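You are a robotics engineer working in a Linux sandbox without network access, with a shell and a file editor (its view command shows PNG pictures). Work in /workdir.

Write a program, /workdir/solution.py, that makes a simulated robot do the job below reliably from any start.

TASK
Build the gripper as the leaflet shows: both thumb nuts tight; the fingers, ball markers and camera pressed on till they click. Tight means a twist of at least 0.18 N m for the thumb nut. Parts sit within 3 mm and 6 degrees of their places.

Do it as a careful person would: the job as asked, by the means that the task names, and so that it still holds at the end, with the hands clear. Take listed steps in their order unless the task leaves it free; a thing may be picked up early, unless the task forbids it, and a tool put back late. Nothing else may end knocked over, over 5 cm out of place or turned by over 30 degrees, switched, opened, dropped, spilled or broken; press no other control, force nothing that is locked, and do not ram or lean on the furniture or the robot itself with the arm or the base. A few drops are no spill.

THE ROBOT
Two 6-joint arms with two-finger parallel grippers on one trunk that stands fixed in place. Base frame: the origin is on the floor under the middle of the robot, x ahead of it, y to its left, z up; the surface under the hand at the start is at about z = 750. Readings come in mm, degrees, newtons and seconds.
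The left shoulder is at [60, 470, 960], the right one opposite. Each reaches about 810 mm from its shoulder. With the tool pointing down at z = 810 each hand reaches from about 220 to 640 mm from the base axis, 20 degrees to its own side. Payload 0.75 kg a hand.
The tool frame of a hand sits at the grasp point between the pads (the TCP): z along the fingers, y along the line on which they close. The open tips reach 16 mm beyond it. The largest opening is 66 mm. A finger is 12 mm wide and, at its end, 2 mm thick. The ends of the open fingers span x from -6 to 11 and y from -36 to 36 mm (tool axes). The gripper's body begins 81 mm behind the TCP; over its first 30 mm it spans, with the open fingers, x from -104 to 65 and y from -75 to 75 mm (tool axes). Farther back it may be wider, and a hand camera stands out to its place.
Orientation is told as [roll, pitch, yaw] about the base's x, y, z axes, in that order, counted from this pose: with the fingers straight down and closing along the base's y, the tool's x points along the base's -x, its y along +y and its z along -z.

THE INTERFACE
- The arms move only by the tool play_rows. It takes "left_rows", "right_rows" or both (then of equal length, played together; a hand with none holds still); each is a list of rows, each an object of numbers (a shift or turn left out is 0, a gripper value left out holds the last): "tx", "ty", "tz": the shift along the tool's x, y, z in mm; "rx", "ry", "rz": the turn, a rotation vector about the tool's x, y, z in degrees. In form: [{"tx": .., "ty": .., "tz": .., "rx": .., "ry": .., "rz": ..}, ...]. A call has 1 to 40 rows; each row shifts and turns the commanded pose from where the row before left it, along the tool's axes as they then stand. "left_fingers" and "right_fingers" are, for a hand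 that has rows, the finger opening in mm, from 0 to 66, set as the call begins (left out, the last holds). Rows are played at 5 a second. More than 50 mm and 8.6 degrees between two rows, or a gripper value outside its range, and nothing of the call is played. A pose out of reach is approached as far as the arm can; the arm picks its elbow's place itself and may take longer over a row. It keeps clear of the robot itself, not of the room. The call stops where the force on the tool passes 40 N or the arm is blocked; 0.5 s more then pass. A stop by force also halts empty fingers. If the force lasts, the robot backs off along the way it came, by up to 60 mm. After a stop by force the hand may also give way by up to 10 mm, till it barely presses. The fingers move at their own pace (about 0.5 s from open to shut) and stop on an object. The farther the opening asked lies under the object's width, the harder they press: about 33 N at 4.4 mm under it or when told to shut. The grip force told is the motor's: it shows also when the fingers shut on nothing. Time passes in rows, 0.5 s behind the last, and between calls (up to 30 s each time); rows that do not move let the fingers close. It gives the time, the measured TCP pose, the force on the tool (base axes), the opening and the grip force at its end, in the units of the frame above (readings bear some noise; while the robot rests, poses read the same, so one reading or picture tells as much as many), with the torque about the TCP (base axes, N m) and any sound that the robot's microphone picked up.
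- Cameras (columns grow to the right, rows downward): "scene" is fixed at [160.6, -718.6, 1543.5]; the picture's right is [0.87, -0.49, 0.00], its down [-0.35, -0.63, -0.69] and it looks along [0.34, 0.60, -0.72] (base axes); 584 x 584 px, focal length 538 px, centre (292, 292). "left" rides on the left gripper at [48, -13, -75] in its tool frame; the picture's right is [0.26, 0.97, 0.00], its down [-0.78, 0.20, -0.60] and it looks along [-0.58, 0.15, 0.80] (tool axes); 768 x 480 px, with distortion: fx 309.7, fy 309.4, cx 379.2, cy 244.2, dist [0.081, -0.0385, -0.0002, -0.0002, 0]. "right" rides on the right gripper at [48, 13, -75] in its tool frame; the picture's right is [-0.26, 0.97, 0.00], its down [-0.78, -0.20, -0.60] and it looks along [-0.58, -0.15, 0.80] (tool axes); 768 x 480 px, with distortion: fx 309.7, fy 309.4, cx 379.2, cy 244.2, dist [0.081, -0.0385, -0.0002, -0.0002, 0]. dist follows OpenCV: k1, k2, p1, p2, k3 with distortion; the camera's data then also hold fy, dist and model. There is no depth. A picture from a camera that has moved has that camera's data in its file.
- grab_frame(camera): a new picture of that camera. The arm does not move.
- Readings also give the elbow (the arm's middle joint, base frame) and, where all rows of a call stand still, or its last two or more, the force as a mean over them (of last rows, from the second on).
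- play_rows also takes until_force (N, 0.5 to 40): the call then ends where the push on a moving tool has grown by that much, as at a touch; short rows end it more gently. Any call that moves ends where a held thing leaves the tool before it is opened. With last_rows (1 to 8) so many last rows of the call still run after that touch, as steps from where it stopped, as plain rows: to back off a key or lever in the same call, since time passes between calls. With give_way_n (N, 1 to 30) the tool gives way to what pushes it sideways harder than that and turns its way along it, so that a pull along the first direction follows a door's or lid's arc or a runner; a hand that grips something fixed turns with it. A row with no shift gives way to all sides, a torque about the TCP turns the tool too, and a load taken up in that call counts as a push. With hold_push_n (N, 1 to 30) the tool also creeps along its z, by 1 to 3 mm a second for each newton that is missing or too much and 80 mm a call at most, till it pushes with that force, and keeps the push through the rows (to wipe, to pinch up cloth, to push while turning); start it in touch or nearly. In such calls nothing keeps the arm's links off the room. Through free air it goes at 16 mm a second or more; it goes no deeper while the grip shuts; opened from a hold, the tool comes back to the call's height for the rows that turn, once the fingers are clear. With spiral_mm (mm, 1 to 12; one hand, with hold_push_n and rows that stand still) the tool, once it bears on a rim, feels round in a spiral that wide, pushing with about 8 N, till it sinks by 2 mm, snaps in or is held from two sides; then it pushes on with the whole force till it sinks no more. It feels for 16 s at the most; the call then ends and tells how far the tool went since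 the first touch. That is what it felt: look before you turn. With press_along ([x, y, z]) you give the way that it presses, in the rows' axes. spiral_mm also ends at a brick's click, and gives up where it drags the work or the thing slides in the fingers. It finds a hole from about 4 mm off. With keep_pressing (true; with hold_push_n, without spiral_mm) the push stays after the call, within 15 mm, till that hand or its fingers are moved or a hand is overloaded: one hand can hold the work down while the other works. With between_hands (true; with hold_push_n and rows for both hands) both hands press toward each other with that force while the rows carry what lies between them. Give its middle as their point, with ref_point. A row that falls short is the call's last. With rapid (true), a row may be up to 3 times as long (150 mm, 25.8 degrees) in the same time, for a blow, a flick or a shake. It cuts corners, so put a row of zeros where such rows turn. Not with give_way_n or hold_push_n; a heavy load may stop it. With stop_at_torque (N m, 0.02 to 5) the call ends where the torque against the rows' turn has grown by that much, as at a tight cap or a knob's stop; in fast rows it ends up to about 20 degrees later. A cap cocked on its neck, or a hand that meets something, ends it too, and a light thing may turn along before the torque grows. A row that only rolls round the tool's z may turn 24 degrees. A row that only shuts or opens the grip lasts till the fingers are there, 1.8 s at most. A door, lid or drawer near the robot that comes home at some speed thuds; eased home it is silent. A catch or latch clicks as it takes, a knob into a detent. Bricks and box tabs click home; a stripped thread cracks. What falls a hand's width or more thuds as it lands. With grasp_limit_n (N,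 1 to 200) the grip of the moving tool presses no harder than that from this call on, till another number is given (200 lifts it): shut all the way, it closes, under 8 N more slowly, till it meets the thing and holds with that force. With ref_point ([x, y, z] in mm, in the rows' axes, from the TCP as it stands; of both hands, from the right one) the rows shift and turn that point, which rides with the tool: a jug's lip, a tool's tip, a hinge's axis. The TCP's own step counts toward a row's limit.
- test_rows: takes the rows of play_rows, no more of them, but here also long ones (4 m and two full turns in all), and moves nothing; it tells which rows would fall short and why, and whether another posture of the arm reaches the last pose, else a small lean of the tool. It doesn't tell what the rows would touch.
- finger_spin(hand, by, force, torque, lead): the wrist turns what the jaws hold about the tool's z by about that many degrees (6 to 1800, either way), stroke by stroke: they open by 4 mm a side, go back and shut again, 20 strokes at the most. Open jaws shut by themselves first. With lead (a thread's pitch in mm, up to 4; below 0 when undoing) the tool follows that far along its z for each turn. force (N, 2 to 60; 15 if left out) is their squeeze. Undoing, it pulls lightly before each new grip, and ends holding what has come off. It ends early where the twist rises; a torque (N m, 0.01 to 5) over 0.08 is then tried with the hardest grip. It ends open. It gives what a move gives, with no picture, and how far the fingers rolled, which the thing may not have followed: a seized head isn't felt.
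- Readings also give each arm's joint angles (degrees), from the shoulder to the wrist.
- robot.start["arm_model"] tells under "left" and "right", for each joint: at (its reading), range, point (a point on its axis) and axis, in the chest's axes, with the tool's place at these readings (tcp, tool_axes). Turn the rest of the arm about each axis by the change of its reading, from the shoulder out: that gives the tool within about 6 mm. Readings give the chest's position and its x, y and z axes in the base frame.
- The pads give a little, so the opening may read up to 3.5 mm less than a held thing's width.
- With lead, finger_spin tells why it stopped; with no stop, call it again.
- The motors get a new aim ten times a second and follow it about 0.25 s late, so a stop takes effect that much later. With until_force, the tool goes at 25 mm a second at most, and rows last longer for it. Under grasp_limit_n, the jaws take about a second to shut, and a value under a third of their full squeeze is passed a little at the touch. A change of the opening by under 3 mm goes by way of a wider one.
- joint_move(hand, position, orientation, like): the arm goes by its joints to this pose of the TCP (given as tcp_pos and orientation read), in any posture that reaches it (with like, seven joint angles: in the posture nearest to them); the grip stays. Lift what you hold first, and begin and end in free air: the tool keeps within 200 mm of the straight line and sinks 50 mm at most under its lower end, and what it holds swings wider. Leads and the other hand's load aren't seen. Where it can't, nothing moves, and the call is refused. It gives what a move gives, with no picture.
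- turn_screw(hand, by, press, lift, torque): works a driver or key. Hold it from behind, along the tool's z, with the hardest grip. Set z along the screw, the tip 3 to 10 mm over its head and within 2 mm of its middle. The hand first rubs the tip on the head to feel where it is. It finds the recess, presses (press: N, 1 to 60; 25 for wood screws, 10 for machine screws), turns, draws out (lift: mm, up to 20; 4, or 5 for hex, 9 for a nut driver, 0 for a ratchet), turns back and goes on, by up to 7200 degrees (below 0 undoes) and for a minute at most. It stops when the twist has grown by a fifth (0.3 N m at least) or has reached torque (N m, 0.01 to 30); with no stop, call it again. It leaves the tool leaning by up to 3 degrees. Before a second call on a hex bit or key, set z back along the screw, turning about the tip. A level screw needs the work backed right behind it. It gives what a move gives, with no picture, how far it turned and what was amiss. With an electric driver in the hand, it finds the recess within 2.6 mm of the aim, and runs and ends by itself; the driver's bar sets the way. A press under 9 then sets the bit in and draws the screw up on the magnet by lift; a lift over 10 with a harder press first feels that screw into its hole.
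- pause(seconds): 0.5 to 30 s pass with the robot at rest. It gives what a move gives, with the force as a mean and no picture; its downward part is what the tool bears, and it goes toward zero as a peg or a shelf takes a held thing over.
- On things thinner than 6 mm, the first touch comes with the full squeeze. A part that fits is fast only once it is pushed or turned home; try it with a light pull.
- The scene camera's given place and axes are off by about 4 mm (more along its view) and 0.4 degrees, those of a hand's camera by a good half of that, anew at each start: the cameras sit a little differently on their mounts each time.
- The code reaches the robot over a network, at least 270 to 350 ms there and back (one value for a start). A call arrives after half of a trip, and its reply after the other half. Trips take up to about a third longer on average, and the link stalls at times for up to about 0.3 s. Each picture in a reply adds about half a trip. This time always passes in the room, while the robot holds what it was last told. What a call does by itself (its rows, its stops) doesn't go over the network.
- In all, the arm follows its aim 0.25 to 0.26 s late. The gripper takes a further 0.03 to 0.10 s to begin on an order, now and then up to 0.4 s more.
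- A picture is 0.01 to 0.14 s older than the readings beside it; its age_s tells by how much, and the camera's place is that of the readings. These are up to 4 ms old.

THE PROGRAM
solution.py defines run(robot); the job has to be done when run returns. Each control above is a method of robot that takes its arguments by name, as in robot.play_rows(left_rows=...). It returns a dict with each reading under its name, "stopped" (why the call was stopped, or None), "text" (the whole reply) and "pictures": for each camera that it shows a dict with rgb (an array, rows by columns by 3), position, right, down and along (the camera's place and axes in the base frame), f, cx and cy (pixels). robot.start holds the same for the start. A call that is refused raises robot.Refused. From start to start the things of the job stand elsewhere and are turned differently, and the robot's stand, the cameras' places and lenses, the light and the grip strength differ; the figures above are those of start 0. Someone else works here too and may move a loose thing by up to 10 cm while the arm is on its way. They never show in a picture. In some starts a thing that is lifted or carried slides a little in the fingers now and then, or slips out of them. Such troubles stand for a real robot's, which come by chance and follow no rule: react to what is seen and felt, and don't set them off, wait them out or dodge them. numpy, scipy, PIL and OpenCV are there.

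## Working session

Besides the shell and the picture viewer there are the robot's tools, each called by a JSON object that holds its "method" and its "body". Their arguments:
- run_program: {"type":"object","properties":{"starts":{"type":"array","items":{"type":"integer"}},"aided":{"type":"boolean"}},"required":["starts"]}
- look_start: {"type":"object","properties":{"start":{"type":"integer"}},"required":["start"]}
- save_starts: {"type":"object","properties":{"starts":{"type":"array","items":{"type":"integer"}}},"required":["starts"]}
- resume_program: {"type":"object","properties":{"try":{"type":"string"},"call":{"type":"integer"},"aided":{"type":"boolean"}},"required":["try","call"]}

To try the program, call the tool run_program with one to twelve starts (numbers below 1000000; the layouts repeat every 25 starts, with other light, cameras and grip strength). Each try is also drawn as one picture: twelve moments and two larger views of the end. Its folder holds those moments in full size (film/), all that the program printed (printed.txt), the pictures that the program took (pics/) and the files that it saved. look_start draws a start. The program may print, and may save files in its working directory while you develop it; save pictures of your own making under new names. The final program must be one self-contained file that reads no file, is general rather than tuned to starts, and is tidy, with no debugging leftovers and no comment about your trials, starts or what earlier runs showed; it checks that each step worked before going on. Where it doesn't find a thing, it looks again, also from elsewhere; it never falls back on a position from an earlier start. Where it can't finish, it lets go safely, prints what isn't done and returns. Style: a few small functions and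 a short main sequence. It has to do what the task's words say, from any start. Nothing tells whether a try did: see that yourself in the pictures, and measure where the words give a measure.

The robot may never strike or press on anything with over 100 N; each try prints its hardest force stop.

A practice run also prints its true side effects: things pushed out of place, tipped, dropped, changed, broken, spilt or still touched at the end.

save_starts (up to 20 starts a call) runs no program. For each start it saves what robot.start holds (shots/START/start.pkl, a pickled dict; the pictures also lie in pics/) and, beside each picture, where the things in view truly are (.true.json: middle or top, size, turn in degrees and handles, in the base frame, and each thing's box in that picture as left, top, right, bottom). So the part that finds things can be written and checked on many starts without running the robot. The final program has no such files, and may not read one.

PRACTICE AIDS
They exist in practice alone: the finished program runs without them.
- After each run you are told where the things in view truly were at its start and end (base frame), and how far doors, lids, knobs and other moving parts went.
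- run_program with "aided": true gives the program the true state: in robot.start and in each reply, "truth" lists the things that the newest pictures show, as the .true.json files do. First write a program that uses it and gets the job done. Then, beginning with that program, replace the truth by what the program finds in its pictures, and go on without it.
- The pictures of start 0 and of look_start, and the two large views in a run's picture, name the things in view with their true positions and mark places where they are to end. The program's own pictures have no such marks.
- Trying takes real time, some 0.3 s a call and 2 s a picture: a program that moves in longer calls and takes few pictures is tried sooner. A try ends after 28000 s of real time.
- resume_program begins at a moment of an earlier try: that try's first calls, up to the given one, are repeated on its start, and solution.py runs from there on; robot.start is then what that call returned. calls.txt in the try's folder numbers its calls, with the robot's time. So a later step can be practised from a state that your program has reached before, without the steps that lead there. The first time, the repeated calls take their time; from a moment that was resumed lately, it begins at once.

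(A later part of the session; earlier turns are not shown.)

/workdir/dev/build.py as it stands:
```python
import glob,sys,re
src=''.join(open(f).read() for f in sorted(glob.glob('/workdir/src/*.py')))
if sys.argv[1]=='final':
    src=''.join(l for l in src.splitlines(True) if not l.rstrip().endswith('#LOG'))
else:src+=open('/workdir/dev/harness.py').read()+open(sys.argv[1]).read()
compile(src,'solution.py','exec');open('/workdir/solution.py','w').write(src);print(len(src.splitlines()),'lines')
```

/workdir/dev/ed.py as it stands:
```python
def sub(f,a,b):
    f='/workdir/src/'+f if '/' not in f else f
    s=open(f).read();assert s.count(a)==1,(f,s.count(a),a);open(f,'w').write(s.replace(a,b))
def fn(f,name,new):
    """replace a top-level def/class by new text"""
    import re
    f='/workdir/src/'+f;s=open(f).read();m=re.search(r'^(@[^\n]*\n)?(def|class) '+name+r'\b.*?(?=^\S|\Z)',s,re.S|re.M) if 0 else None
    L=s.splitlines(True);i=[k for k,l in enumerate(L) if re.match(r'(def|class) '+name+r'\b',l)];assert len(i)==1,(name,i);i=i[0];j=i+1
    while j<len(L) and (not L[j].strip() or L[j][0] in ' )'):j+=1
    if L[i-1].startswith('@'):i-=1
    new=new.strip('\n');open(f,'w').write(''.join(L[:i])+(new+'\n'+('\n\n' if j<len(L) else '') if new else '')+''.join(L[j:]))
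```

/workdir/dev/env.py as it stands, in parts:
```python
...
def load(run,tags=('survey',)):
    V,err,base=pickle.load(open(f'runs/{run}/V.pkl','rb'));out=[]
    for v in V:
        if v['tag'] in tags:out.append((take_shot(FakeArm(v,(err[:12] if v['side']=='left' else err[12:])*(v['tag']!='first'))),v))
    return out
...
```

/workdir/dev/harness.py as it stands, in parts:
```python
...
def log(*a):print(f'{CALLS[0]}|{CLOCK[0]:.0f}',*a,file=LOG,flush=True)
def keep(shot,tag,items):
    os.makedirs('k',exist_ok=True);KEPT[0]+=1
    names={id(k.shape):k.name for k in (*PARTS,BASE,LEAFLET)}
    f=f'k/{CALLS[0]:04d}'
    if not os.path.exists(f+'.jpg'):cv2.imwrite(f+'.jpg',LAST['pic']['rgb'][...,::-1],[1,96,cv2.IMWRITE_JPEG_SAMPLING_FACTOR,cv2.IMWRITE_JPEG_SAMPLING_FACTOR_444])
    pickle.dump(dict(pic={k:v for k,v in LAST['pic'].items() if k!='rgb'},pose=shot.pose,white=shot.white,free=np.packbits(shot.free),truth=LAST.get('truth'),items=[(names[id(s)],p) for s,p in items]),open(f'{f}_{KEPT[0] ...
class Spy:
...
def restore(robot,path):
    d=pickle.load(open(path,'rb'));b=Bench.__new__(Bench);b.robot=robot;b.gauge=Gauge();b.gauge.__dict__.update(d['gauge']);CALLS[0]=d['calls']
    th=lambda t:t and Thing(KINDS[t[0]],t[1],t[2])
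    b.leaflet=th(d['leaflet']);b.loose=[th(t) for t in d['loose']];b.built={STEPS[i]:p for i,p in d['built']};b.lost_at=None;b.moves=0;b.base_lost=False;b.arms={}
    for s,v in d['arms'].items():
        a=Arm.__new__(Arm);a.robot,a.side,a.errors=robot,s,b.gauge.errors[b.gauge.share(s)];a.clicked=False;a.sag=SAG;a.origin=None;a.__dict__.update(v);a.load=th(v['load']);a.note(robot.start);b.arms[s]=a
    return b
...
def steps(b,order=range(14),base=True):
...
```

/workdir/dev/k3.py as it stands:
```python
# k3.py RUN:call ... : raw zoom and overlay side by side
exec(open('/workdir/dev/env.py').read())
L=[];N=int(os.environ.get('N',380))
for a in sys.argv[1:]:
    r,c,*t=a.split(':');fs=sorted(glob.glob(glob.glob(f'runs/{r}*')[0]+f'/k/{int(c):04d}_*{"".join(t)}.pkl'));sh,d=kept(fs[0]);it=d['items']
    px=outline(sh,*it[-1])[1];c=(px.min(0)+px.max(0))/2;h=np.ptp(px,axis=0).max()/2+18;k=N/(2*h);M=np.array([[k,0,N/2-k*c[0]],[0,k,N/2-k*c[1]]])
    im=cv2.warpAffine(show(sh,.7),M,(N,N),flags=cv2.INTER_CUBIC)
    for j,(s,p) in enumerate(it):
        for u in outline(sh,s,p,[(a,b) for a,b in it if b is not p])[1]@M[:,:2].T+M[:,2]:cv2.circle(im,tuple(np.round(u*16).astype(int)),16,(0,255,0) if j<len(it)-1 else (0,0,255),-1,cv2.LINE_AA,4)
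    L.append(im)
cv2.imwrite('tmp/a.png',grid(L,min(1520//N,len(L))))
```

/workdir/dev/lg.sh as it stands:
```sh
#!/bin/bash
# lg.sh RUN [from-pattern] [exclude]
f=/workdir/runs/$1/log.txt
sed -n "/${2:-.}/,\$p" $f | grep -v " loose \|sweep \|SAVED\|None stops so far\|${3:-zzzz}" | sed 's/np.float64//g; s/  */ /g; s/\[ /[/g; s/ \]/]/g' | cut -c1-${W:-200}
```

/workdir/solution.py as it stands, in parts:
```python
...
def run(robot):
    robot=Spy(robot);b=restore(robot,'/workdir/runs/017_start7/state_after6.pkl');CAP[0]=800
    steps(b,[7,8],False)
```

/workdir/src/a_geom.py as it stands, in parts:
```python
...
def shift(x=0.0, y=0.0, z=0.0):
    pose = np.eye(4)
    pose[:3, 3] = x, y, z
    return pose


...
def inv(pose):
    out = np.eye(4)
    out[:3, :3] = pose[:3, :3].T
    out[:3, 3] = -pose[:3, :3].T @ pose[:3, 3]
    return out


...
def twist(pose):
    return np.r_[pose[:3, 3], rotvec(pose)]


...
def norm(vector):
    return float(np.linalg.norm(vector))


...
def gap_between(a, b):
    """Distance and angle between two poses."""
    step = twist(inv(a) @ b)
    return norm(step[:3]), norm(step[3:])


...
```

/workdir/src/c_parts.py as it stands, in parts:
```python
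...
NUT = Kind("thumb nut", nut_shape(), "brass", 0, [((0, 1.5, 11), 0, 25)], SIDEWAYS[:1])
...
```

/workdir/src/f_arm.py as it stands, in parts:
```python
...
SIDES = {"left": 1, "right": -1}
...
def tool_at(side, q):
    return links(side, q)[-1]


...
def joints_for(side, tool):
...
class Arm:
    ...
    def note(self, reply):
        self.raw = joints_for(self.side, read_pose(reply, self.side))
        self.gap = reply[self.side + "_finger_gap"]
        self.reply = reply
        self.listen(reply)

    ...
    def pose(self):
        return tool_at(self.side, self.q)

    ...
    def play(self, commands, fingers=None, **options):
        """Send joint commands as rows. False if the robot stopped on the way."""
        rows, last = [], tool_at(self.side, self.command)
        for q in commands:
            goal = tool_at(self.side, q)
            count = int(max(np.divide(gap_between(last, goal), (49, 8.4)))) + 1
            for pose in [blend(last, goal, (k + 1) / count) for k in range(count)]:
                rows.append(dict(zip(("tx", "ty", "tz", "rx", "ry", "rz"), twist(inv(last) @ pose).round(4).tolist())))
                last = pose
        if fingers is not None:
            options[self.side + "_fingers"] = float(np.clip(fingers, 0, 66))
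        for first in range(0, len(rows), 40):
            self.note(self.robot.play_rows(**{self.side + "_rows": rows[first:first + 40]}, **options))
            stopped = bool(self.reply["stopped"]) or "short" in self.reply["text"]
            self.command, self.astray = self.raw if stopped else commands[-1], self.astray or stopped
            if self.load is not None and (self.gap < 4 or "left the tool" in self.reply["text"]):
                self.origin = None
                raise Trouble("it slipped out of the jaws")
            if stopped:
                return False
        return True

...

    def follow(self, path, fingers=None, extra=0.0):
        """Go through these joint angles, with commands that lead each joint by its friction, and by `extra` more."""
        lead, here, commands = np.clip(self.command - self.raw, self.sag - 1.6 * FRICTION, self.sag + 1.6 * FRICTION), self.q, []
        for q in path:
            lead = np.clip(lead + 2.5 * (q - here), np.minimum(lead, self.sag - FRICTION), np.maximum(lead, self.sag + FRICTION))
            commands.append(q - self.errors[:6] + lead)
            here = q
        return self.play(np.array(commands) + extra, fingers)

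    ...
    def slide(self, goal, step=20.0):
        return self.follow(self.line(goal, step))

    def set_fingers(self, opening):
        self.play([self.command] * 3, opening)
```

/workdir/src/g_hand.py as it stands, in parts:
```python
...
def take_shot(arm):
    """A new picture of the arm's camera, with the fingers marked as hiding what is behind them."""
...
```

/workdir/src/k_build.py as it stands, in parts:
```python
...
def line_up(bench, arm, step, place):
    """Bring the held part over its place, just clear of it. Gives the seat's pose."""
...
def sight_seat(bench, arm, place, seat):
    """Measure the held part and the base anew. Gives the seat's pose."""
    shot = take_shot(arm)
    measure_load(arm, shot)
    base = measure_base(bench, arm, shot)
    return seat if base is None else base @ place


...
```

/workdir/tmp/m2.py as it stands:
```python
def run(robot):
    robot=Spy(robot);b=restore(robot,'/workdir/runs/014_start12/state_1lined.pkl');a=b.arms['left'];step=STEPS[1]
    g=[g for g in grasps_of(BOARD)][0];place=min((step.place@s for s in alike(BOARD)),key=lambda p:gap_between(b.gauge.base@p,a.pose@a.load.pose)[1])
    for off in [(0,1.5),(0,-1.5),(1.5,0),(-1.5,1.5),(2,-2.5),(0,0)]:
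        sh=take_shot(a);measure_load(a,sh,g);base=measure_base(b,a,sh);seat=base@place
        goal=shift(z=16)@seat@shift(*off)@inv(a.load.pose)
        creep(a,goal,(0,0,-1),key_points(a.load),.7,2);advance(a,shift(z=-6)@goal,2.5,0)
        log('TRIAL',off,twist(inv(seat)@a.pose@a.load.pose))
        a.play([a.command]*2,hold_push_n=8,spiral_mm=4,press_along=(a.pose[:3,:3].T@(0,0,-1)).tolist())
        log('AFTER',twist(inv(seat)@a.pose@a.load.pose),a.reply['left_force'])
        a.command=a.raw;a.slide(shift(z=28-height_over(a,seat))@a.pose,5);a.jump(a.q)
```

```bash
cd /workdir; W=170 dev/lg.sh 020_start7 | head -90; head -5 runs/020_start7/calls.txt
```

```text
165|0 ===== 7 thumb nut
165|0 plans [((1.9), 8, 'left', 0, 25, 45, [398.0, 55.0, 759.0], np.True_), ((9.3), None, 'right', -20, 25, 45, [547.0, -51.0, 759.0], np.True_)]
167|459 refit thumb nut [(0.75)] [-5.77 3.96 -2.04 -0.04 -0.08 -0.02] True off 7
169|464 creep 0.94 [-0.18 -0.83 -3.84 0.66 0.1 -0.26]
170|467 creep 1.15 [0.41 -1.04 -1.39 0.33 -0.07 0.14]
171|467 refit thumb nut [(0.75)] [0.07 0.13 -1.45 -0.07 0.08 -0.25] True off 7
173|471 at grasp [1.58 0.26 -0.24 -0.08 0.1 0.28] gap 23.7 25
175|474 load thumb nut [0.83] [-0.61 0.02 0.11 -0.13 0.19 -0.] gap 23.7
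177|478 load thumb nut [0.74] [0.06 -0.01 -0.03 0.02 -0.06 0.] gap 23.7
177|478 base left 0.72 [0.51 -0.23 0.43 0.13 -0.1 0.09] 0.9
177|478 line 1.31 [-0.97 -0.92 -13.2 -0.09 -0.14 0.43]
178|480 creep 1.13 [-0.79 -0.97 -0.27 -0.26 0.19 -0.2]
179|483 creep 1.21 [-0.47 -0.93 -0.74 0.43 -0.13 0.12]
180|483 load thumb nut [0.74] [0.04 -0.03 -0.18 -0.01 0.19 0.] gap 23.7
180|483 base left 0.75 [-0.46 0.23 0.09 0.16 0.04 -0.13] 0.7
180|483 line 1.4 [-0.07 -1.22 -1. 0.49 0.15 -0.01]
181|486 creep 0.48 [0.37 -0.17 0.42 -0.21 0.28 0.09]
182|486 load thumb nut [0.74] [-0.02 -0.09 -0.02 0.05 0.02 0.01] gap 23.7
182|486 base left 0.75 [-0.13 -0.4 0.03 0.11 0.14 -0.02] 0.6
182|486 line 0.23 [-0.03 -0.23 0.45 -0.06 0.31 0.08]
183|489 peck [-1.01 -0.28 6.33 -0.41 0.13 0.08] [1.1, -0.1, 15.5] False
184|492 peck [-0.77 -0.04 6.23 0.01 0.43 -0.22] [1.5, -3.3, 12.1] False
185|495 peck [1.78 0.47 6.41 0.01 -0.15 0.28] [-0.4, 0.7, 14.7] False
186|495 load thumb nut [0.78] [0.02 -0.01 0.04 -0. 0.47 0.] gap 23.7
186|495 base left 0.77 [-2.06 -0.52 -0.18 0.08 -0.19 0.38] 3.6
187|500 bear 2.5 2.5 [-0.63 0.26 6.53 -0.32 0.26 -0.34] [-1.7, 5.7, -1.2] False
188|500 load thumb nut [0.78] [-0.15 -0.06 -0.44 -0.02 0.3 0.01] gap 23.7
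188|500 base left 0.77 [-0.38 -0.16 0.01 0.05 -0.17 0.07] 0.7
189|506 bear 2.5 4 [-0.51 0.07 5.78 -0.03 0.24 -0.01] [-2.7, 7.8, 2.6] False
190|506 load thumb nut [0.8] [-0.14 0.02 -0.63 -0.02 -0. -0.] gap 23.7
190|506 base left 0.78 [-0.44 0.03 -0.23 0.02 -0.16 0.1] 0.8
193|510 load thumb nut [0.75] [0.06 0.03 -0.01 -0.03 0.27 -0.] gap 23.7
193|510 base left 0.73 [-0.47 -0.71 -0.06 0.02 -0.09 0.46] 1.1
193|510 line 1.35 [-0.17 -1.41 -12.99 -0.07 0.37 0.43]
194|513 creep 1.28 [-1.23 -0.06 -0.22 0.23 -0.13 -0.17]
195|516 creep 1.01 [-0.72 0.59 0.92 -0.27 -0.01 -0.17]
196|516 load thumb nut [0.77] [0.05 -0.03 -0.12 -0.01 0.16 0.] gap 23.7
196|516 base left 0.75 [-0.31 -0.04 -0.02 0.06 0.17 0.07] 0.7
196|516 line 1.03 [-0.79 0.7 1.13 -0.05 0.24 -0.11]
197|519 creep 1.23 [-0.18 1.12 1.04 -0.26 -0.06 -0.01]
198|521 creep 0.59 [-0.14 -0.57 -0.9 0.04 0.03 0.17]
199|521 load thumb nut [0.74] [0.05 -0.04 -0.07 -0.05 0.16 0.01] gap 23.7
199|521 base left 0.76 [0.44 0.15 0.11 0.04 -0.17 -0.03] 0.6
199|521 line 0.51 [0.07 -0.59 -1.23 -0.29 0.11 0.15]
200|524 peck [-1.09 0.03 6.71 -0.09 0.1 -0.2] [1.1, -0.8, 13.3] False
201|527 peck [-0.47 0.68 6.56 -0.03 0.53 0.38] [1.7, -2.8, 11.5] False
202|530 peck [1.92 0.8 6.64 0.03 -0.09 -0.2] [-1.2, -0.4, 14.0] False
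203|530 load thumb nut [0.83] [0.02 -0.01 -0.04 -0.01 0.29 0.] gap 23.7
203|530 base left 0.66 [-2.15 -0.88 -0.38 -0.03 0.08 0.51] 3.8
204|536 bear 2.5 2.5 [0.21 0.25 7.67 -0.33 -0.09 -0.21] [-3.4, 9.4, 0.0] False
205|536 load thumb nut [0.82] [-0.02 0.01 0. 0.02 0.26 -0.] gap 23.7
205|536 base left 0.77 [-1.35 -0.08 0.08 0.04 -0.13 0.01] 1.3
206|542 bear 2.5 4 [-0.52 0.4 7.05 0.12 0.19 0.27] [-1.5, 6.7, 1.8] False
207|542 load thumb nut [0.83] [-0.01 -0.03 -0.06 0.03 0.14 0.] gap 23.7
207|542 base left 0.77 [-0.16 -0.15 0.02 0. -0.08 -0.02] 0.2
210|546 load thumb nut [0.75] [-0.05 0.01 0.12 -0.05 -0.01 0.] gap 23.7
210|546 base left 0.74 [0. 0.15 -0.02 -0.01 -0.14 -0.06] 0.4
210|546 line 1.28 [-1.38 -0.95 -13.83 -0.12 -0.44 0.04]
211|548 creep 1.42 [1.05 -0.75 -1.59 0.31 0.08 -0.29]
212|551 creep 1.04 [0.4 -0.97 -0.8 -0.09 0.11 0.01]
213|551 load thumb nut [0.72] [0.06 0.02 -0.07 -0.08 0.09 0.] gap 23.7
213|551 base left 0.76 [0.32 -0.08 0.34 0.04 -0.04 -0.01] 0.4
213|551 line 0.62 [0.19 -0.59 -0.4 -0.12 0.26 0.]
214|554 peck [0.11 0.34 6.49 -0.35 -0.04 -0.05] [0.7, -0.6, 13.0] False
215|557 peck [1.26 1.41 6.43 0.09 -0.14 -0.34] [-0.7, -0.6, 15.0] False
216|560 peck [1.32 1.18 6.37 0.07 -0.41 0.28] [-2.6, 4.4, 14.8] False
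217|560 load thumb nut [0.83] [-0.07 0.02 -0. 0.06 0.45 -0.01] gap 23.7
217|560 base left 0.77 [-2.03 -0.95 -0.19 -0. -0.13 0.68] 4.2
218|566 bear 2.5 2.5 [-0.34 0.37 7.57 -0.28 0.24 -0.55] [-3.3, 6.5, -0.1] False
219|566 load thumb nut [0.83] [0. -0.05 -0.05 0.03 0.22 0.01] gap 23.7
219|566 base left 0.77 [-0.37 -0.17 -0.02 0.07 -0.1 0.04] 0.4
220|572 bear 2.5 4 [-0.49 0.24 7.05 0.1 0.17 -0.28] [-1.5, 6.7, 2.5] False
221|572 load thumb nut [0.84] [0. -0.03 -0.05 0.03 0.11 0.] gap 23.7
221|572 base left 0.78 [-0.08 -0.11 -0.08 0.03 -0.08 -0.03] 0.2
224|575 load thumb nut [0.74] [-0.05 0.05 0.09 -0. -0.03 -0.01] gap 23.7
224|575 base left 0.73 [-0.33 -0.28 -0.11 -0.05 -0.07 0.] 0.3
224|575 line 0.89 [0.18 0.09 -12.99 -0.26 -0.06 0.13]
225|578 creep 0.15 [0.02 -0.07 -0.49 0.23 -0.05 -0.09]
226|578 load thumb nut [0.73] [0.05 0.02 -0.04 -0.02 0.03 -0.] gap 23.7
226|578 base left 0.75 [0.39 0.16 0.09 0.02 -0.09 0.05] 0.3
226|578 line 0.28 [0. 0.33 -0.38 0.17 0.02 -0.04]
227|581 peck [-0.27 -0.07 6.92 -0.27 0.16 -0.1] [-0.5, 2.8, 13.4] False
228|584 peck [0.88 0.67 7.13 -0.06 -0.13 0.02] [0.2, -0.3, 14.3] False
229|586 peck [0.43 0.68 7.07 0.04 0.17 -0.1] [-1.4, -1.6, 14.1] False
230|586 load thumb nut [0.84] [-0.11 -0.03 0. 0.02 0.4 0.] gap 23.7
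230|586 base left 0.74 [-1.61 -0.54 0.09 0.2 -0.09 0.25] 2.7
231|592 bear 2.5 2.5 [-0.52 0. 7.33 -0.45 0.39 -0.19] [-1.3, 4.0, -0.6] False
232|592 load thumb nut [0.82] [-0. -0.04 -0.03 0.01 0.2 0.01] gap 23.7
232|592 base left 0.74 [-0.34 -0.06 -0.06 0.19 -0.13 0.02] 1.2
233|599 bear 2.5 4 [-0.04 0.29 7.23 0.08 -0.12 0.23] [-1.9, 6.6, 1.8] False
1 2.7 s joint_move
2 5.1 s joint_move
3 5.4 s grab_frame
4 11.4 s play_rows
5 11.8 s grab_frame
```

```bash
cd /workdir; cat dev/tr.py; python dev/tr.py 020_start7 "thumb nut" 180 240; N=380 python dev/k3.py 020_start7:182:load 020_start7:186:load 020_start7:188:load 020_start7:190:load 020_start7:203:load 020_start7:205:load 020_start7:217:load 020_start7:219:load && echo done
```

```text
# tr.py RUN name from to : believed vs true pose of held part relative to base, for each sight
exec(open('/workdir/dev/env.py').read())
r,name,a,b=sys.argv[1:5]
for f in sorted(glob.glob(glob.glob(f'runs/{r}')[0]+'/k/*_base.pkl')):
    c=int(os.path.basename(f)[:4])
    if not int(a)<=c<=int(b):continue
    d=pickle.load(open(f,'rb'));T=d['truth'] or []
    B=[t for t in T if t['name']=='gripper base'];P=[t for t in T if name in t['name']]
    if not(B and P):print(c,'no truth',[t['name'] for t in T]);continue
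    p=min(P,key=lambda t:norm(np.array(t['centre'])-B[0]['centre']))
    bel=twist(inv(d['items'][0][1])@d['items'][-1][1]);tr=twist(inv(true_pose(B[0]))@true_pose(p))
    print(c,'believed',bel,'true',tr[:3],round(tr[5],1),'yaws',B[0]['yaw'],p['yaw'],p.get('tilt'),'base',B[0]['centre'])
180 believed [ -73.63    0.41   79.95    0.71   -0.15 -164.99] true [-74.1    1.17  79.5 ] -124.0 yaws -86.0 150.0 1 base [274.0, -28.0, 789.0]
182 believed [ -74.77    0.01   78.48   -0.02   -0.49 -165.08] true [-75.17   0.24  78.5 ] -124.0 yaws -86.0 150.0 0 base [274.0, -28.0, 789.0]
186 believed [ -74.14   -0.07   74.94   -0.54   -0.67 -165.1 ] true [-75.17   0.24  74.5 ] -123.0 yaws -86.0 151.0 0 base [273.0, -26.0, 789.0]
188 believed [ -74.14    0.15   74.81    0.31    0.08 -165.41] true [-75.17   0.24  74.5 ] -123.0 yaws -86.0 151.0 0 base [273.0, -26.0, 789.0]
190 believed [ -74.12    0.23   74.66    0.27    0.13 -165.1 ] true [-75.17   0.24  74.5 ] -122.0 yaws -86.0 152.0 0 base [273.0, -26.0, 789.0]
193 believed [ -73.61    0.09   92.01   -0.05   -0.54 -165.43] true [-74.24   0.47  91.5 ] -123.0 yaws -85.0 152.0 0 base [273.0, -25.0, 789.0]
196 believed [ -75.89    0.54   77.84   -0.02   -0.37 -164.89] true [-76.23   0.65  77.5 ] -123.0 yaws -85.0 152.0 0 base [273.0, -25.0, 789.0]
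199 believed [ -74.48   -0.03   80.25   -0.41   -0.21 -165.15] true [-75.24   0.56  79.5 ] -123.0 yaws -85.0 152.0 1 base [273.0, -25.0, 789.0]
203 believed [ -74.68    0.14   74.82    0.21   -0.44 -165.71] true [-74.24   0.47  74.5 ] -123.0 yaws -85.0 152.0 0 base [271.0, -22.0, 789.0]
205 believed [ -73.84   -0.31   75.54   -0.36    0.05 -165.2 ] true [-74.24   0.47  74.5 ] -122.0 yaws -85.0 153.0 1 base [271.0, -22.0, 789.0]
207 believed [ -74.39   -0.19   75.09    0.4    -0.3  -164.71] true [-75.24   0.56  74.5 ] -122.0 yaws -85.0 153.0 1 base [271.0, -22.0, 789.0]
210 believed [ -74.42    1.15   92.92   -0.26    0.62 -165.03] true [-75.15   1.56  92.5 ] -122.0 yaws -85.0 153.0 1 base [271.0, -22.0, 789.0]
213 believed [ -74.39   -0.15   79.38   -0.13   -0.4  -165.  ] true [-75.24   0.56  78.5 ] -122.0 yaws -85.0 153.0 1 base [271.0, -22.0, 789.0]
217 believed [ -73.76    0.25   74.92   -0.55   -0.75 -165.39] true [-74.33   0.77  74.5 ] -123.0 yaws -84.0 153.0 0 base [270.0, -20.0, 789.0]
219 believed [ -74.42   -0.15   75.46    0.37    0.04 -165.58] true [-75.32   0.88  74.5 ] -123.0 yaws -84.0 153.0 1 base [270.0, -20.0, 789.0]
221 believed [ -74.4    -0.1    75.13    0.34   -0.23 -165.25] true [-75.32   0.88  74.5 ] -123.0 yaws -84.0 153.0 1 base [270.0, -20.0, 789.0]
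224 believed [ -74.98   -0.91   91.97   -0.4     0.04 -165.11] true [-75.43  -0.12  91.5 ] -122.0 yaws -84.0 154.0 1 base [270.0, -20.0, 789.0]
226 believed [ -75.26   -0.1    79.38    0.25    0.   -164.97] true [-76.32   0.98  78.5 ] -122.0 yaws -84.0 154.0 1 base [270.0, -20.0, 789.0]
230 believed [ -73.52    0.39   75.04    0.27   -0.87 -165.35] true [-74.43  -0.22  74.5 ] -122.0 yaws -84.0 154.0 0 base [270.0, -19.0, 789.0]
232 believed [ -74.25    0.14   75.53    0.46    0.4  -165.21] true [-75.53  -1.11  74.5 ] -122.0 yaws -84.0 154.0 1 base [270.0, -19.0, 789.0]
234 believed [ -74.57   -0.08   75.11   -0.11   -0.26 -164.88] true [-75.43  -0.12  74.5 ] -122.0 yaws -84.0 154.0 1 base [269.0, -18.0, 789.0]
237 believed [ -74.82    0.67   92.51   -0.15    0.39 -165.4 ] true [-75.43  -0.12  91.5 ] -122.0 yaws -84.0 154.0 1 base [269.0, -18.0, 789.0]
240 believed [ -76.18   -0.69   78.47   -0.2     0.08 -164.78] true [-76.52  -1.01  77.5 ] -122.0 yaws -84.0 154.0 1 base [269.0, -18.0, 789.0]
done
```

View /workdir/tmp/a.png

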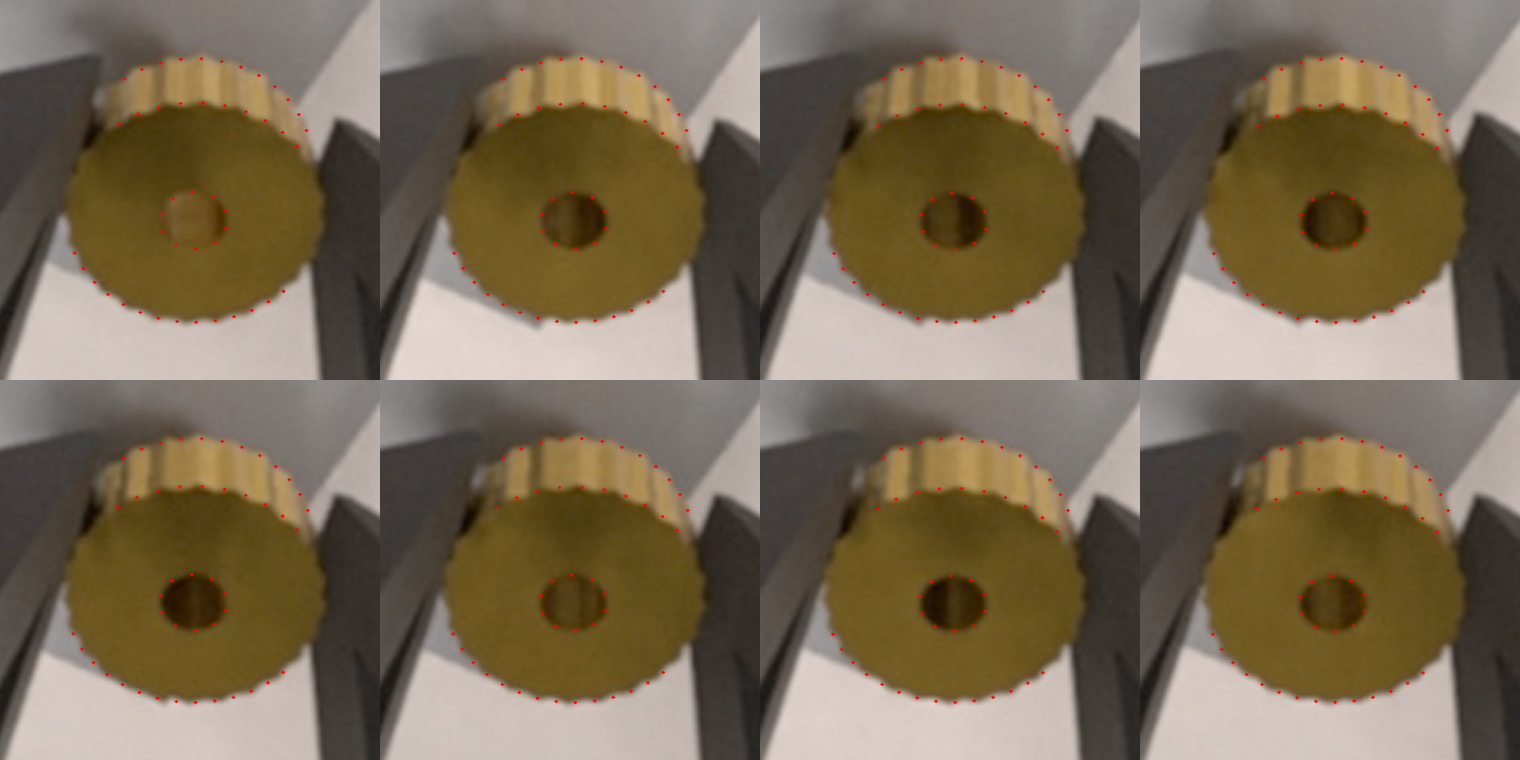

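```bash
cd /workdir; cat > tmp/n1.py <<'E'
def tr(tag):
    T=LAST['truth'];B=[t for t in T if t['name']=='gripper base'];P=[t for t in T if t['name']=='thumb nut']
    log(tag,[(t['centre'],t['yaw'],t['tilt']) for t in B+P])
def insert(bench,arm,step,place):
    seat=line_up(bench,arm,step,place)
    arm.slide(seat@shift(z=step.depth-4)@inv(arm.load.pose),1.5)
    seat=sight_seat(bench,arm,place,seat);log('on',twist(inv(seat)@arm.pose@arm.load.pose));tr('on')
    arm.load=None
    for by in (360,1800,1800,360):
        r=arm.robot.finger_spin(hand=arm.side,by=by,force=20,torque=0.25,lead=1);arm.note(r)
        log('spin',by,(inv(seat)@arm.pose)[:3,3],arm.q,arm.gap,[k for k in r if not k.startswith(('left','right'))],r['left_ft_torque'],r['left_force']);log(r['text'].replace('\n',' / ')[-700:])
        shot=take_shot(arm);tr('spun');keep(shot,'spun',[(NUT.shape,seat)])
    arm.command,arm.astray=arm.raw,True
def run(robot):
    robot=Spy(robot);b=restore(robot,'/workdir/runs/017_start7/state_after6.pkl');CAP[0]=720
    steps(b,[7],False)
E
python dev/build.py tmp/n1.py
```

```text
2044 lines
```

{"method": "resume_program", "body": {"try": "017_start7", "call": 165, "aided": true}}

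```text
start 7: the program ran to its end; ended at 744 s after 30 calls; force stops 0; side effects: none; picture: runs/021_start7/film.png
truly, at the start (base frame, mm): gripper base middle [508.0, 177.0, 789.0], turned 179.0 degrees; stepper motor middle [550.0, 591.0, 777.0], turned -161.0 degrees; driver board middle [451.0, 416.0, 769.0], turned -88.0 degrees; guide deck middle [383.0, 443.0, 765.0], turned 93.0 degrees; brass pinion middle [596.0, -63.0, 762.0], turned 104.0 degrees; slotted cover middle [523.0, 460.0, 769.0], turned -88.0 degrees; toothed rack middle [533.0, -137.0, 770.0], turned 90.0 degrees; toothed rack middle [598.0, -308.0, 774.0], turned -10.0 degrees; thumb nut middle [399.0, 57.0, 757.0], turned 176.0 degrees; thumb nut middle [549.0, -58.0, 757.0], turned -174.0 degrees; gripper finger middle [477.0, -236.0, 785.0], turned -40.0 degrees; gripper finger middle [583.0, -427.0, 781.0], turned 137.0 degrees; ball marker middle [556.0, -352.0, 779.0], turned 65.0 degrees; ball marker middle [406.0, -36.0, 775.0], turned -83.0 degrees; wrist camera middle [684.0, -267.0, 768.0], turned 148.0 degrees; finger tray middle [535.0, -280.0, 756.0], turned -90.0 degrees
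truly, at the end (base frame, mm): gripper base middle [258.0, 13.0, 789.0], turned -76.0 degrees; stepper motor middle [550.0, 591.0, 777.0], turned -161.0 degrees; driver board middle [451.0, 416.0, 769.0], turned -88.0 degrees; guide deck middle [259.0, 13.0, 804.0], turned 104.0 degrees; brass pinion middle [596.0, -63.0, 762.0], turned 104.0 degrees; slotted cover middle [258.0, 14.0, 816.0], turned 104.0 degrees; toothed rack middle [533.0, -137.0, 770.0], turned 90.0 degrees; toothed rack middle [598.0, -308.0, 774.0], turned -10.0 degrees; thumb nut middle [240.0, 86.0, 833.0], turned 60.0 degrees; thumb nut middle [549.0, -58.0, 757.0], turned -174.0 degrees; gripper finger middle [477.0, -236.0, 785.0], turned -40.0 degrees; gripper finger middle [583.0, -427.0, 781.0], turned 137.0 degrees; ball marker middle [556.0, -352.0, 779.0], turned 65.0 degrees; ball marker middle [406.0, -36.0, 775.0], turned -83.0 degrees; wrist camera middle [684.0, -267.0, 768.0], turned 148.0 degrees; motor tray middle [527.0, 459.0, 758.0], turned -88.0 degrees
failed at 7
Not done: motor, driver board, pinion, rack, rack, thumb nut, thumb nut, finger, finger, ball marker, ball marker, camera.
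```

```bash
cd /workdir; W=900 dev/lg.sh 021_start7 "line " | head -70
```

```text
178|480 line 1.5 [0.52 -1.51 -13.65 -0.16 -0.02 0.65]
179|483 creep 1.6 [1.07 -1.13 -0.52 0.08 0.09 0.04]
180|486 creep 0.69 [0.47 0.3 0.83 -0.33 0.23 0.24]
181|486 load thumb nut [0.75] [0.07 -0.09 -0.23 0. 0.24 0.02] gap 23.7
181|486 base left 0.75 [-0.56 0.12 0.08 0.21 0.12 -0.18] 1.2
181|486 line 1.01 [0.79 -0.02 0.65 -0.19 0.61 0.08]
182|489 creep 1.6 [-1.13 -1.07 -0.66 0.2 -0.05 -0.42]
183|491 creep 0.68 [-0.57 0.31 0.57 -0.21 -0. 0.18]
184|491 load thumb nut [0.79] [0.02 -0.06 -0.02 0.02 0.05 0.01] gap 23.7
184|491 base left 0.76 [0.13 -0.13 0.12 0.1 0.08 -0.01] 0.4
184|491 line 0.83 [-0.66 0.44 0.56 -0.18 0. 0.19]
186|494 load thumb nut [0.8] [-0.02 -0.05 -0.02 0.04 0.39 0.01] gap 23.7
186|494 base left 0.8 [-0.09 -0.13 -0.29 0.01 -0.12 0.12] 0.6
186|494 on [-0.79 0.28 6.87 0.28 -0.17 -0.04]
186|494 on [([274.0, -28.0, 789.0], -86.0, 0), ([269.0, 47.0, 833.0], 150.0, 0), ([549.0, -58.0, 757.0], -174.0, 0)]
187|577 > finger_spin None fingers rolled: 217.0 / strokes: 5
187|577 spin 360 [-4.1 1.76 22.78] [65.23 31.68 86.96 -2.03 61.66 -166.72] 65.9 ['stopped', 'text', 'clock', 'chest position', 'chest axes', 'fingers rolled', 'strokes', 'truth', 'pictures'] [0.04, -0.06, 0.04] [0.8, 1.1, 2.3]
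187|577 orce: [0.26, 1.12, 2.72] / left_ft_torque: [0.04, -0.06, 0.04] / left_finger_gap: 65.9 / left_finger_force: 0.0 / left_joint angles: [64.4, 31.3, 0.0, 87.0, 0.7, 59.9, -164.4] / left_elbow: [149.1, 284.1, 1184.9] / right_tcp_pos: [241.1, -552.6, 1080.8] / right_orientation: [1.9, -0.5, -0.4] / right_force: [0.1, 0.4, 0.3] / right_mean force: [-0.19, -0.06, 0.05] / right_ft_torque: [-0.04, -0.01, 0.0] / right_finger_gap: 65.9 / right_finger_force: 0.0 / right_joint angles: [-26.5, -29.9, 0.0, 114.0, 1.9, 96.4, -25.9] / right_elbow: [-28.0, -425.8, 1250.0] / chest position: [0.2, -0.1, 959.9] / chest axes: [[1.0, 0.0, 0.0], [0.0, 1.0, 0.0], [0.0, 0.0, 1.0]] / fingers rolled: 217.0 / strokes: 5
188|577 spun [([273.0, -28.0, 789.0], -86.0, 0), ([268.0, 47.0, 832.0], -63.0, 0), ([549.0, -58.0, 757.0], -174.0, 0)]
189|648 > finger_spin None fingers rolled: 17.0 / strokes: 3
189|648 spin 1800 [-3.44 2.22 21.24] [65.42 31.76 87.17 -2.43 61.47 -144.13] 65.6 ['stopped', 'text', 'clock', 'chest position', 'chest axes', 'fingers rolled', 'strokes', 'truth', 'pictures'] [0.13, -0.03, 0.09] [1.0, -0.8, 0.8]
189|648 rce: [0.62, -0.84, 1.52] / left_ft_torque: [0.13, -0.03, 0.09] / left_finger_gap: 65.6 / left_finger_force: 0.0 / left_joint angles: [64.7, 31.3, 0.0, 87.2, 0.3, 59.7, -141.7] / left_elbow: [149.2, 282.9, 1185.1] / right_tcp_pos: [241.1, -552.6, 1080.8] / right_orientation: [1.9, -0.5, -0.4] / right_force: [-0.1, 0.5, 0.1] / right_mean force: [-0.01, 0.09, 0.02] / right_ft_torque: [-0.04, 0.01, -0.01] / right_finger_gap: 65.9 / right_finger_force: 0.0 / right_joint angles: [-26.5, -29.9, 0.0, 114.0, 1.9, 96.4, -25.9] / right_elbow: [-28.0, -425.8, 1250.0] / chest position: [0.2, -0.1, 959.9] / chest axes: [[1.0, 0.0, 0.0], [0.0, 1.0, 0.0], [0.0, 0.0, 1.0]] / fingers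 rolled: 17.0 / strokes: 3
190|648 spun [([273.0, -29.0, 789.0], -86.0, 0), ([267.0, 46.0, 832.0], -86.0, 0), ([549.0, -58.0, 757.0], -174.0, 0)]
191|730 Traceback (most recent call last):
 File "solution.py", line 2023, in steps
 s=STEPS[k];log('=====',k,s.kind.name);persist(b,s.kind.name,lambda _:build(b,s.kind));save(b,f'after{k}')
 ~~~~~~~^^^^^^^^^^^^^^^^^^^^^^^^^^^^^^^^^^^^^^^^
 File "solution.py", line 1932, in persist
 if action(attempt):
 ~~~~~~^^^^^^^^^
 File "solution.py", line 2023, in <lambda>
 s=STEPS[k];log('=====',k,s.kind.name);persist(b,s.kind.name,lambda _:build(b,s.kind));save(b,f'after{k}')
 ~~~~~^^^^^^^^^^
 File "solution.py", line 1916, in build
 insert(bench, arm, step, place)
 ~~~~~~^^^^^^^^^^^^^^^^^^^^^^^^^
 File "solution.py", line 2038, in insert
 r=arm.robot.finger_spin(hand=arm.side,by=by,force=20,torque=0.25,lead=1);arm.note(r)
 File "solution.py", line 1981, in g
 if CLOCK[0]>CAP[0]:CAP[0]=1e9;raise TimeoutError('cap')
 ^^^^^^^^^^^^^^^^^^^^^^^^^
TimeoutError: cap

192|736 > play_rows stopped in row 23 (left hand): the held thing left the tool; the commanded pose is now the measured one stopped in row 23 (left hand): the held thing left the tool; the commanded pose is now the measured one
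192|736 travel stopped clock: 735.8
left_tcp_pos: [203.4, 89.4, 907.8]
left_orientation: [0.4, 0.9, -83.2]
left_force: [-3.4, 8.1, 0.5]
left_ft_torque: [0.06, 0.12, 0.12]
left_finger_gap: 0.0
left_finger_force: 21.0
left_joint angles: [69.6, 15.4, 0.0, 99.4, -0.7, 65.9, -13.4]
left_elbow: [108.0, 342.0, 1233.0]
right_tcp_ [45.48 -463.74 174.54 -4.54 1.29 87.44]
195|744 END rss 197 cpu 3
```

```bash
cd /workdir; python - <<'E'
exec(open('dev/ed.py').read())
sub('f_arm.py','''            goal = tool_at(self.side, q)
            count = int(max(np.divide(gap_between(last, goal), (49, 8.4)))) + 1
''','''            goal = tool_at(self.side, q)
            rolls = norm(twist(inv(last) @ goal)[:5]) < 1e-5
            count = int(max(np.divide(gap_between(last, goal), (49, 23.5 if rolls else 8.4)))) + 1
''')
sub('f_arm.py','def follow(self, path, fingers=None, extra=0.0):','def follow(self, path, fingers=None, extra=0.0, **options):')
sub('f_arm.py','return self.play(np.array(commands) + extra, fingers)','return self.play(np.array(commands) + extra, fingers, **options)')
E
cat > tmp/n1.py <<'E'
def tr(arm,seat,tag):
    shot=take_shot(arm);keep(shot,'spun',[(NUT.shape,seat)])
    T=LAST['truth'];B=[t for t in T if t['name']=='gripper base'];P=[t for t in T if t['name']=='thumb nut' and t['centre'][2]>800]
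    log(tag,(inv(seat)@arm.pose)[:3,3],'q6',round(arm.raw[5],1),'lag',round(arm.command[5]-arm.raw[5],2),'gap',arm.gap,arm.reply[arm.side+'_ft_torque'],arm.reply[arm.side+'_force'],[(t['centre'],t['yaw'],t['tilt']) for t in B+P])
def insert(bench,arm,step,place):
    seat=line_up(bench,arm,step,place)
    arm.slide(seat@shift(z=step.depth-3)@inv(arm.load.pose),1.5)
    seat=sight_seat(bench,arm,place,seat);log('on',twist(inv(seat)@arm.pose@arm.load.pose));tr(arm,seat,'on')
    arm.load=None;way=-SIDES[arm.side]*np.eye(6)[5];start=arm.pose;hold=arm.command.copy();q0=arm.q;turned=0
    for stroke in range(11):
        span=150-way@arm.command;n=int(span/8)+1
        def cmd(roll,down):
            q=hold+joints_for(arm.side,shift(z=-down)@start)-q0;q[5]=roll*way[5];return q
        a=way@arm.command
        ok=arm.play([cmd(a+span*(k+1)/n,(turned+span*(k+1)/n)/360) for k in range(n)],stop_at_torque=0.12)
        turned+=way@arm.raw-a
        tr(arm,seat,f'stroke {stroke} {ok} {turned:.0f}')
        if not ok and turned>1500:break
        arm.play([cmd(way@arm.raw,turned/360)]*2,38)
        c=arm.command.copy();arm.play([c+way*(r-way@c) for r in np.linspace(way@c,-150,14)[1:]])
        arm.play([arm.command]*3,0)
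    for k in range(14):
        arm.play([cmd(way@arm.command+1.5,turned/360+(6 if k>6 else 0))]*2);tr(arm,seat,f'creep {k}')
    arm.set_fingers(40)
def run(robot):
    robot=Spy(robot);b=restore(robot,'/workdir/runs/017_start7/state_after6.pkl');CAP[0]=700
    steps(b,[7],False)
E
python dev/build.py tmp/n1.py
```

```text
2056 lines
```

{"method": "resume_program", "body": {"try": "017_start7", "call": 165, "aided": true}}

```text
start 7: the program ran to its end; ended at 692 s after 95 calls; force stops 0; side effects: none; picture: runs/022_start7/film.png
truly, at the start (base frame, mm): gripper base middle [508.0, 177.0, 789.0], turned 179.0 degrees; stepper motor middle [550.0, 591.0, 777.0], turned -161.0 degrees; driver board middle [451.0, 416.0, 769.0], turned -88.0 degrees; guide deck middle [383.0, 443.0, 765.0], turned 93.0 degrees; brass pinion middle [596.0, -63.0, 762.0], turned 104.0 degrees; slotted cover middle [523.0, 460.0, 769.0], turned -88.0 degrees; toothed rack middle [533.0, -137.0, 770.0], turned 90.0 degrees; toothed rack middle [598.0, -308.0, 774.0], turned -10.0 degrees; thumb nut middle [399.0, 57.0, 757.0], turned 176.0 degrees; thumb nut middle [549.0, -58.0, 757.0], turned -174.0 degrees; gripper finger middle [477.0, -236.0, 785.0], turned -40.0 degrees; gripper finger middle [583.0, -427.0, 781.0], turned 137.0 degrees; ball marker middle [556.0, -352.0, 779.0], turned 65.0 degrees; ball marker middle [406.0, -36.0, 775.0], turned -83.0 degrees; wrist camera middle [684.0, -267.0, 768.0], turned 148.0 degrees; finger tray middle [535.0, -280.0, 756.0], turned -90.0 degrees
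truly, at the end (base frame, mm): gripper base middle [275.0, -28.0, 789.0], turned -87.0 degrees; stepper motor middle [550.0, 591.0, 777.0], turned -161.0 degrees; driver board middle [451.0, 416.0, 769.0], turned -88.0 degrees; guide deck middle [274.0, -28.0, 804.0], turned 93.0 degrees; brass pinion middle [596.0, -63.0, 762.0], turned 104.0 degrees; slotted cover middle [274.0, -27.0, 816.0], turned 93.0 degrees; toothed rack middle [533.0, -137.0, 770.0], turned 90.0 degrees; toothed rack middle [598.0, -308.0, 774.0], turned -10.0 degrees; thumb nut middle [270.0, 47.0, 827.0], turned 120.0 degrees; thumb nut middle [549.0, -58.0, 757.0], turned -174.0 degrees; gripper finger middle [477.0, -236.0, 785.0], turned -40.0 degrees; gripper finger middle [583.0, -427.0, 781.0], turned 137.0 degrees; ball marker middle [556.0, -352.0, 779.0], turned 65.0 degrees; ball marker middle [406.0, -36.0, 775.0], turned -83.0 degrees; wrist camera middle [684.0, -267.0, 768.0], turned 148.0 degrees; motor tray middle [527.0, 459.0, 758.0], turned -88.0 degrees
Not done: motor, driver board, pinion, rack, rack, thumb nut, finger, finger, ball marker, ball marker, camera.
```

```bash
cd /workdir; W=260 dev/lg.sh 022_start7 " on " | head -70
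```

```text
186|493 on [-0.77 0.17 7.05 0.28 -0.24 -0.18]
187|493 on [-0.71 1.8 26.55] q6 85.9 lag -0.28 gap 23.7 [0.28, 0.19, 0.09] [0.7, -1.0, 9.9] [([274.0, -28.0, 789.0], -86.0, 0), ([269.0, 47.0, 833.0], 150.0, 0)]
189|505 stroke 0 True 234 [-1.94 -0.67 25.22] q6 -148.9 lag -1.15 gap 23.7 [-0.06, 0.1, 0.1] [-1.1, 2.5, 4.0] [([274.0, -28.0, 789.0], -86.0, 0), ([269.0, 47.0, 832.0], -84.0, 0)]
194|526 stroke 1 True 533 [-0.94 1.42 20.38] q6 -148.5 lag -1.51 gap 23.7 [-0.04, 0.05, 0.12] [1.6, -0.4, -0.7] [([273.0, -27.0, 789.0], -86.0, 0), ([267.0, 47.0, 831.0], -22.0, 0)]
199|547 stroke 2 True 831 [0.08 1.88 19.43] q6 -148.4 lag -1.63 gap 23.7 [-0.27, -0.06, 0.12] [-0.4, 2.8, 0.0] [([273.0, -27.0, 789.0], -86.0, 0), ([267.0, 47.0, 831.0], 39.0, 0)]
204|570 stroke 3 True 1130 [0.81 2.69 18.64] q6 -148.4 lag -1.56 gap 23.7 [-0.01, 0.09, 0.07] [1.5, -3.1, 2.2] [([273.0, -27.0, 789.0], -85.0, 0), ([266.0, 48.0, 830.0], 99.0, 0)]
209|592 stroke 4 True 1428 [0.52 2.48 18.14] q6 -148.3 lag -1.69 gap 23.7 [0.05, 0.0, 0.13] [0.4, 2.5, -0.2] [([272.0, -27.0, 789.0], -85.0, 0), ([266.0, 48.0, 829.0], 159.0, 0)]
214|614 stroke 5 True 1726 [1.08 3.13 17.55] q6 -148.0 lag -1.96 gap 23.7 [-0.03, 0.0, 0.12] [2.2, -3.3, 0.4] [([272.0, -27.0, 789.0], -85.0, 0), ([266.0, 48.0, 828.0], -140.0, 0)]
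219|634 stroke 6 True 2024 [1.24 2.98 17.45] q6 -147.9 lag -2.15 gap 23.7 [0.02, -0.06, 0.12] [1.2, -2.7, 0.2] [([272.0, -27.0, 789.0], -85.0, 0), ([266.0, 48.0, 827.0], -80.0, 0)]
223|650 > play_rows stopped in row 20 (left hand): the torque grew by the amount asked; the commanded pose is now the measured one stopped in row 20 (left hand): the torque grew by the amount asked; the commanded pose is now the measured one
224|650 stroke 7 False 2168 [1.72 3.45 17.36] q6 5.8 lag 0.0 gap 23.7 [0.02, 0.09, -0.33] [1.7, -1.5, 0.5] [([272.0, -26.0, 789.0], -85.0, 0), ([265.0, 48.0, 827.0], 133.0, 0)]
226|652 creep 0 [1.71 3.38 17.52] q6 5.6 lag -1.38 gap 23.7 [-0.02, -0.18, 0.23] [-3.6, 6.0, -4.1] [([272.0, -26.0, 789.0], -85.0, 0), ([265.0, 48.0, 827.0], 133.0, 0)]
228|653 creep 1 [1.14 2.1 17.53] q6 4.7 lag -1.92 gap 23.7 [-0.03, 0.28, 0.32] [-1.2, 5.1, -5.4] [([273.0, -27.0, 789.0], -85.0, 0), ([267.0, 48.0, 827.0], 133.0, 0)]
230|655 creep 2 [0.76 1.3 17.71] q6 3.3 lag -1.99 gap 23.7 [-0.14, -0.07, 0.32] [-3.5, 8.6, -5.1] [([273.0, -27.0, 789.0], -86.0, 0), ([268.0, 48.0, 827.0], 132.0, 0)]
232|657 creep 3 [0.56 1.05 17.81] q6 1.9 lag -2.12 gap 23.7 [-0.08, 0.0, 0.34] [-4.8, 7.9, -5.8] [([273.0, -27.0, 789.0], -86.0, 0), ([268.0, 48.0, 827.0], 131.0, 0)]
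234|658 creep 4 [0.35 0.42 17.79] q6 0.1 lag -1.88 gap 23.7 [0.03, 0.14, 0.42] [-2.2, 4.6, -5.1] [([274.0, -27.0, 789.0], -86.0, 0), ([269.0, 48.0, 827.0], 129.0, 0)]
236|660 creep 5 [-0.04 -0.08 17.79] q6 -1.3 lag -1.97 gap 23.7 [-0.03, 0.12, 0.37] [-2.2, 4.7, -4.4] [([274.0, -27.0, 789.0], -86.0, 0), ([269.0, 48.0, 827.0], 128.0, 0)]
238|662 creep 6 [-0.37 -1. 17.87] q6 -2.8 lag -1.89 gap 23.7 [0.02, 0.1, 0.41] [0.1, 1.1, -4.2] [([275.0, -27.0, 789.0], -87.0, 0), ([270.0, 47.0, 827.0], 127.0, 0)]
240|664 creep 7 [-0.51 -1.12 17.74] q6 -4.6 lag -1.59 gap 24.0 [-0.01, -0.2, 0.42] [-4.8, 7.4, 0.1] [([275.0, -27.0, 789.0], -87.0, 0), ([270.0, 47.0, 827.0], 126.0, 0)]
242|666 creep 8 [-0.63 -1.17 17.72] q6 -5.9 lag -1.82 gap 24.0 [0.33, 0.14, 0.41] [0.6, -2.2, 4.8] [([275.0, -27.0, 789.0], -87.0, 0), ([270.0, 47.0, 827.0], 125.0, 0)]
244|667 creep 9 [-0.62 -1.15 17.71] q6 -7.2 lag -2.05 gap 24.0 [-0.12, 0.11, 0.47] [-0.4, 4.0, 2.6] [([275.0, -27.0, 789.0], -87.0, 0), ([270.0, 47.0, 827.0], 124.0, 0)]
246|669 creep 10 [-0.63 -1.17 17.73] q6 -8.7 lag -1.99 gap 24.0 [0.38, 0.27, 0.37] [1.2, -1.4, 5.4] [([275.0, -27.0, 789.0], -87.0, 0), ([270.0, 47.0, 827.0], 123.0, 0)]
248|671 creep 11 [-0.63 -1.16 17.71] q6 -10.0 lag -2.21 gap 24.0 [0.14, 0.15, 0.47] [-1.5, 3.3, 2.2] [([275.0, -27.0, 789.0], -87.0, 0), ([270.0, 47.0, 827.0], 121.0, 0)]
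250|673 creep 12 [-0.62 -1.15 17.71] q6 -11.8 lag -1.94 gap 24.0 [-0.06, 0.29, 0.35] [-2.4, 4.6, 2.8] [([275.0, -27.0, 789.0], -87.0, 0), ([270.0, 47.0, 827.0], 120.0, 0)]
252|674 creep 13 [-0.53 -1.19 17.62] q6 -12.6 lag -2.6 gap 24.0 [0.01, 0.32, 0.53] [-3.7, 4.8, 3.5] [([275.0, -27.0, 789.0], -87.0, 0), ([270.0, 47.0, 827.0], 120.0, 0)]
257|682 base left 0.68 [-0.28 0.54 -1.28 -0. 0.07 -0.53] 5.5
257|682 seat thumb nut 0.76 [0.59 -0.58 0.65 -0.53 -0.13 -0.01] TRUE [0.4 1. 0.5] yaw 0 tilt 0
260|692 END rss 201 cpu 4
```

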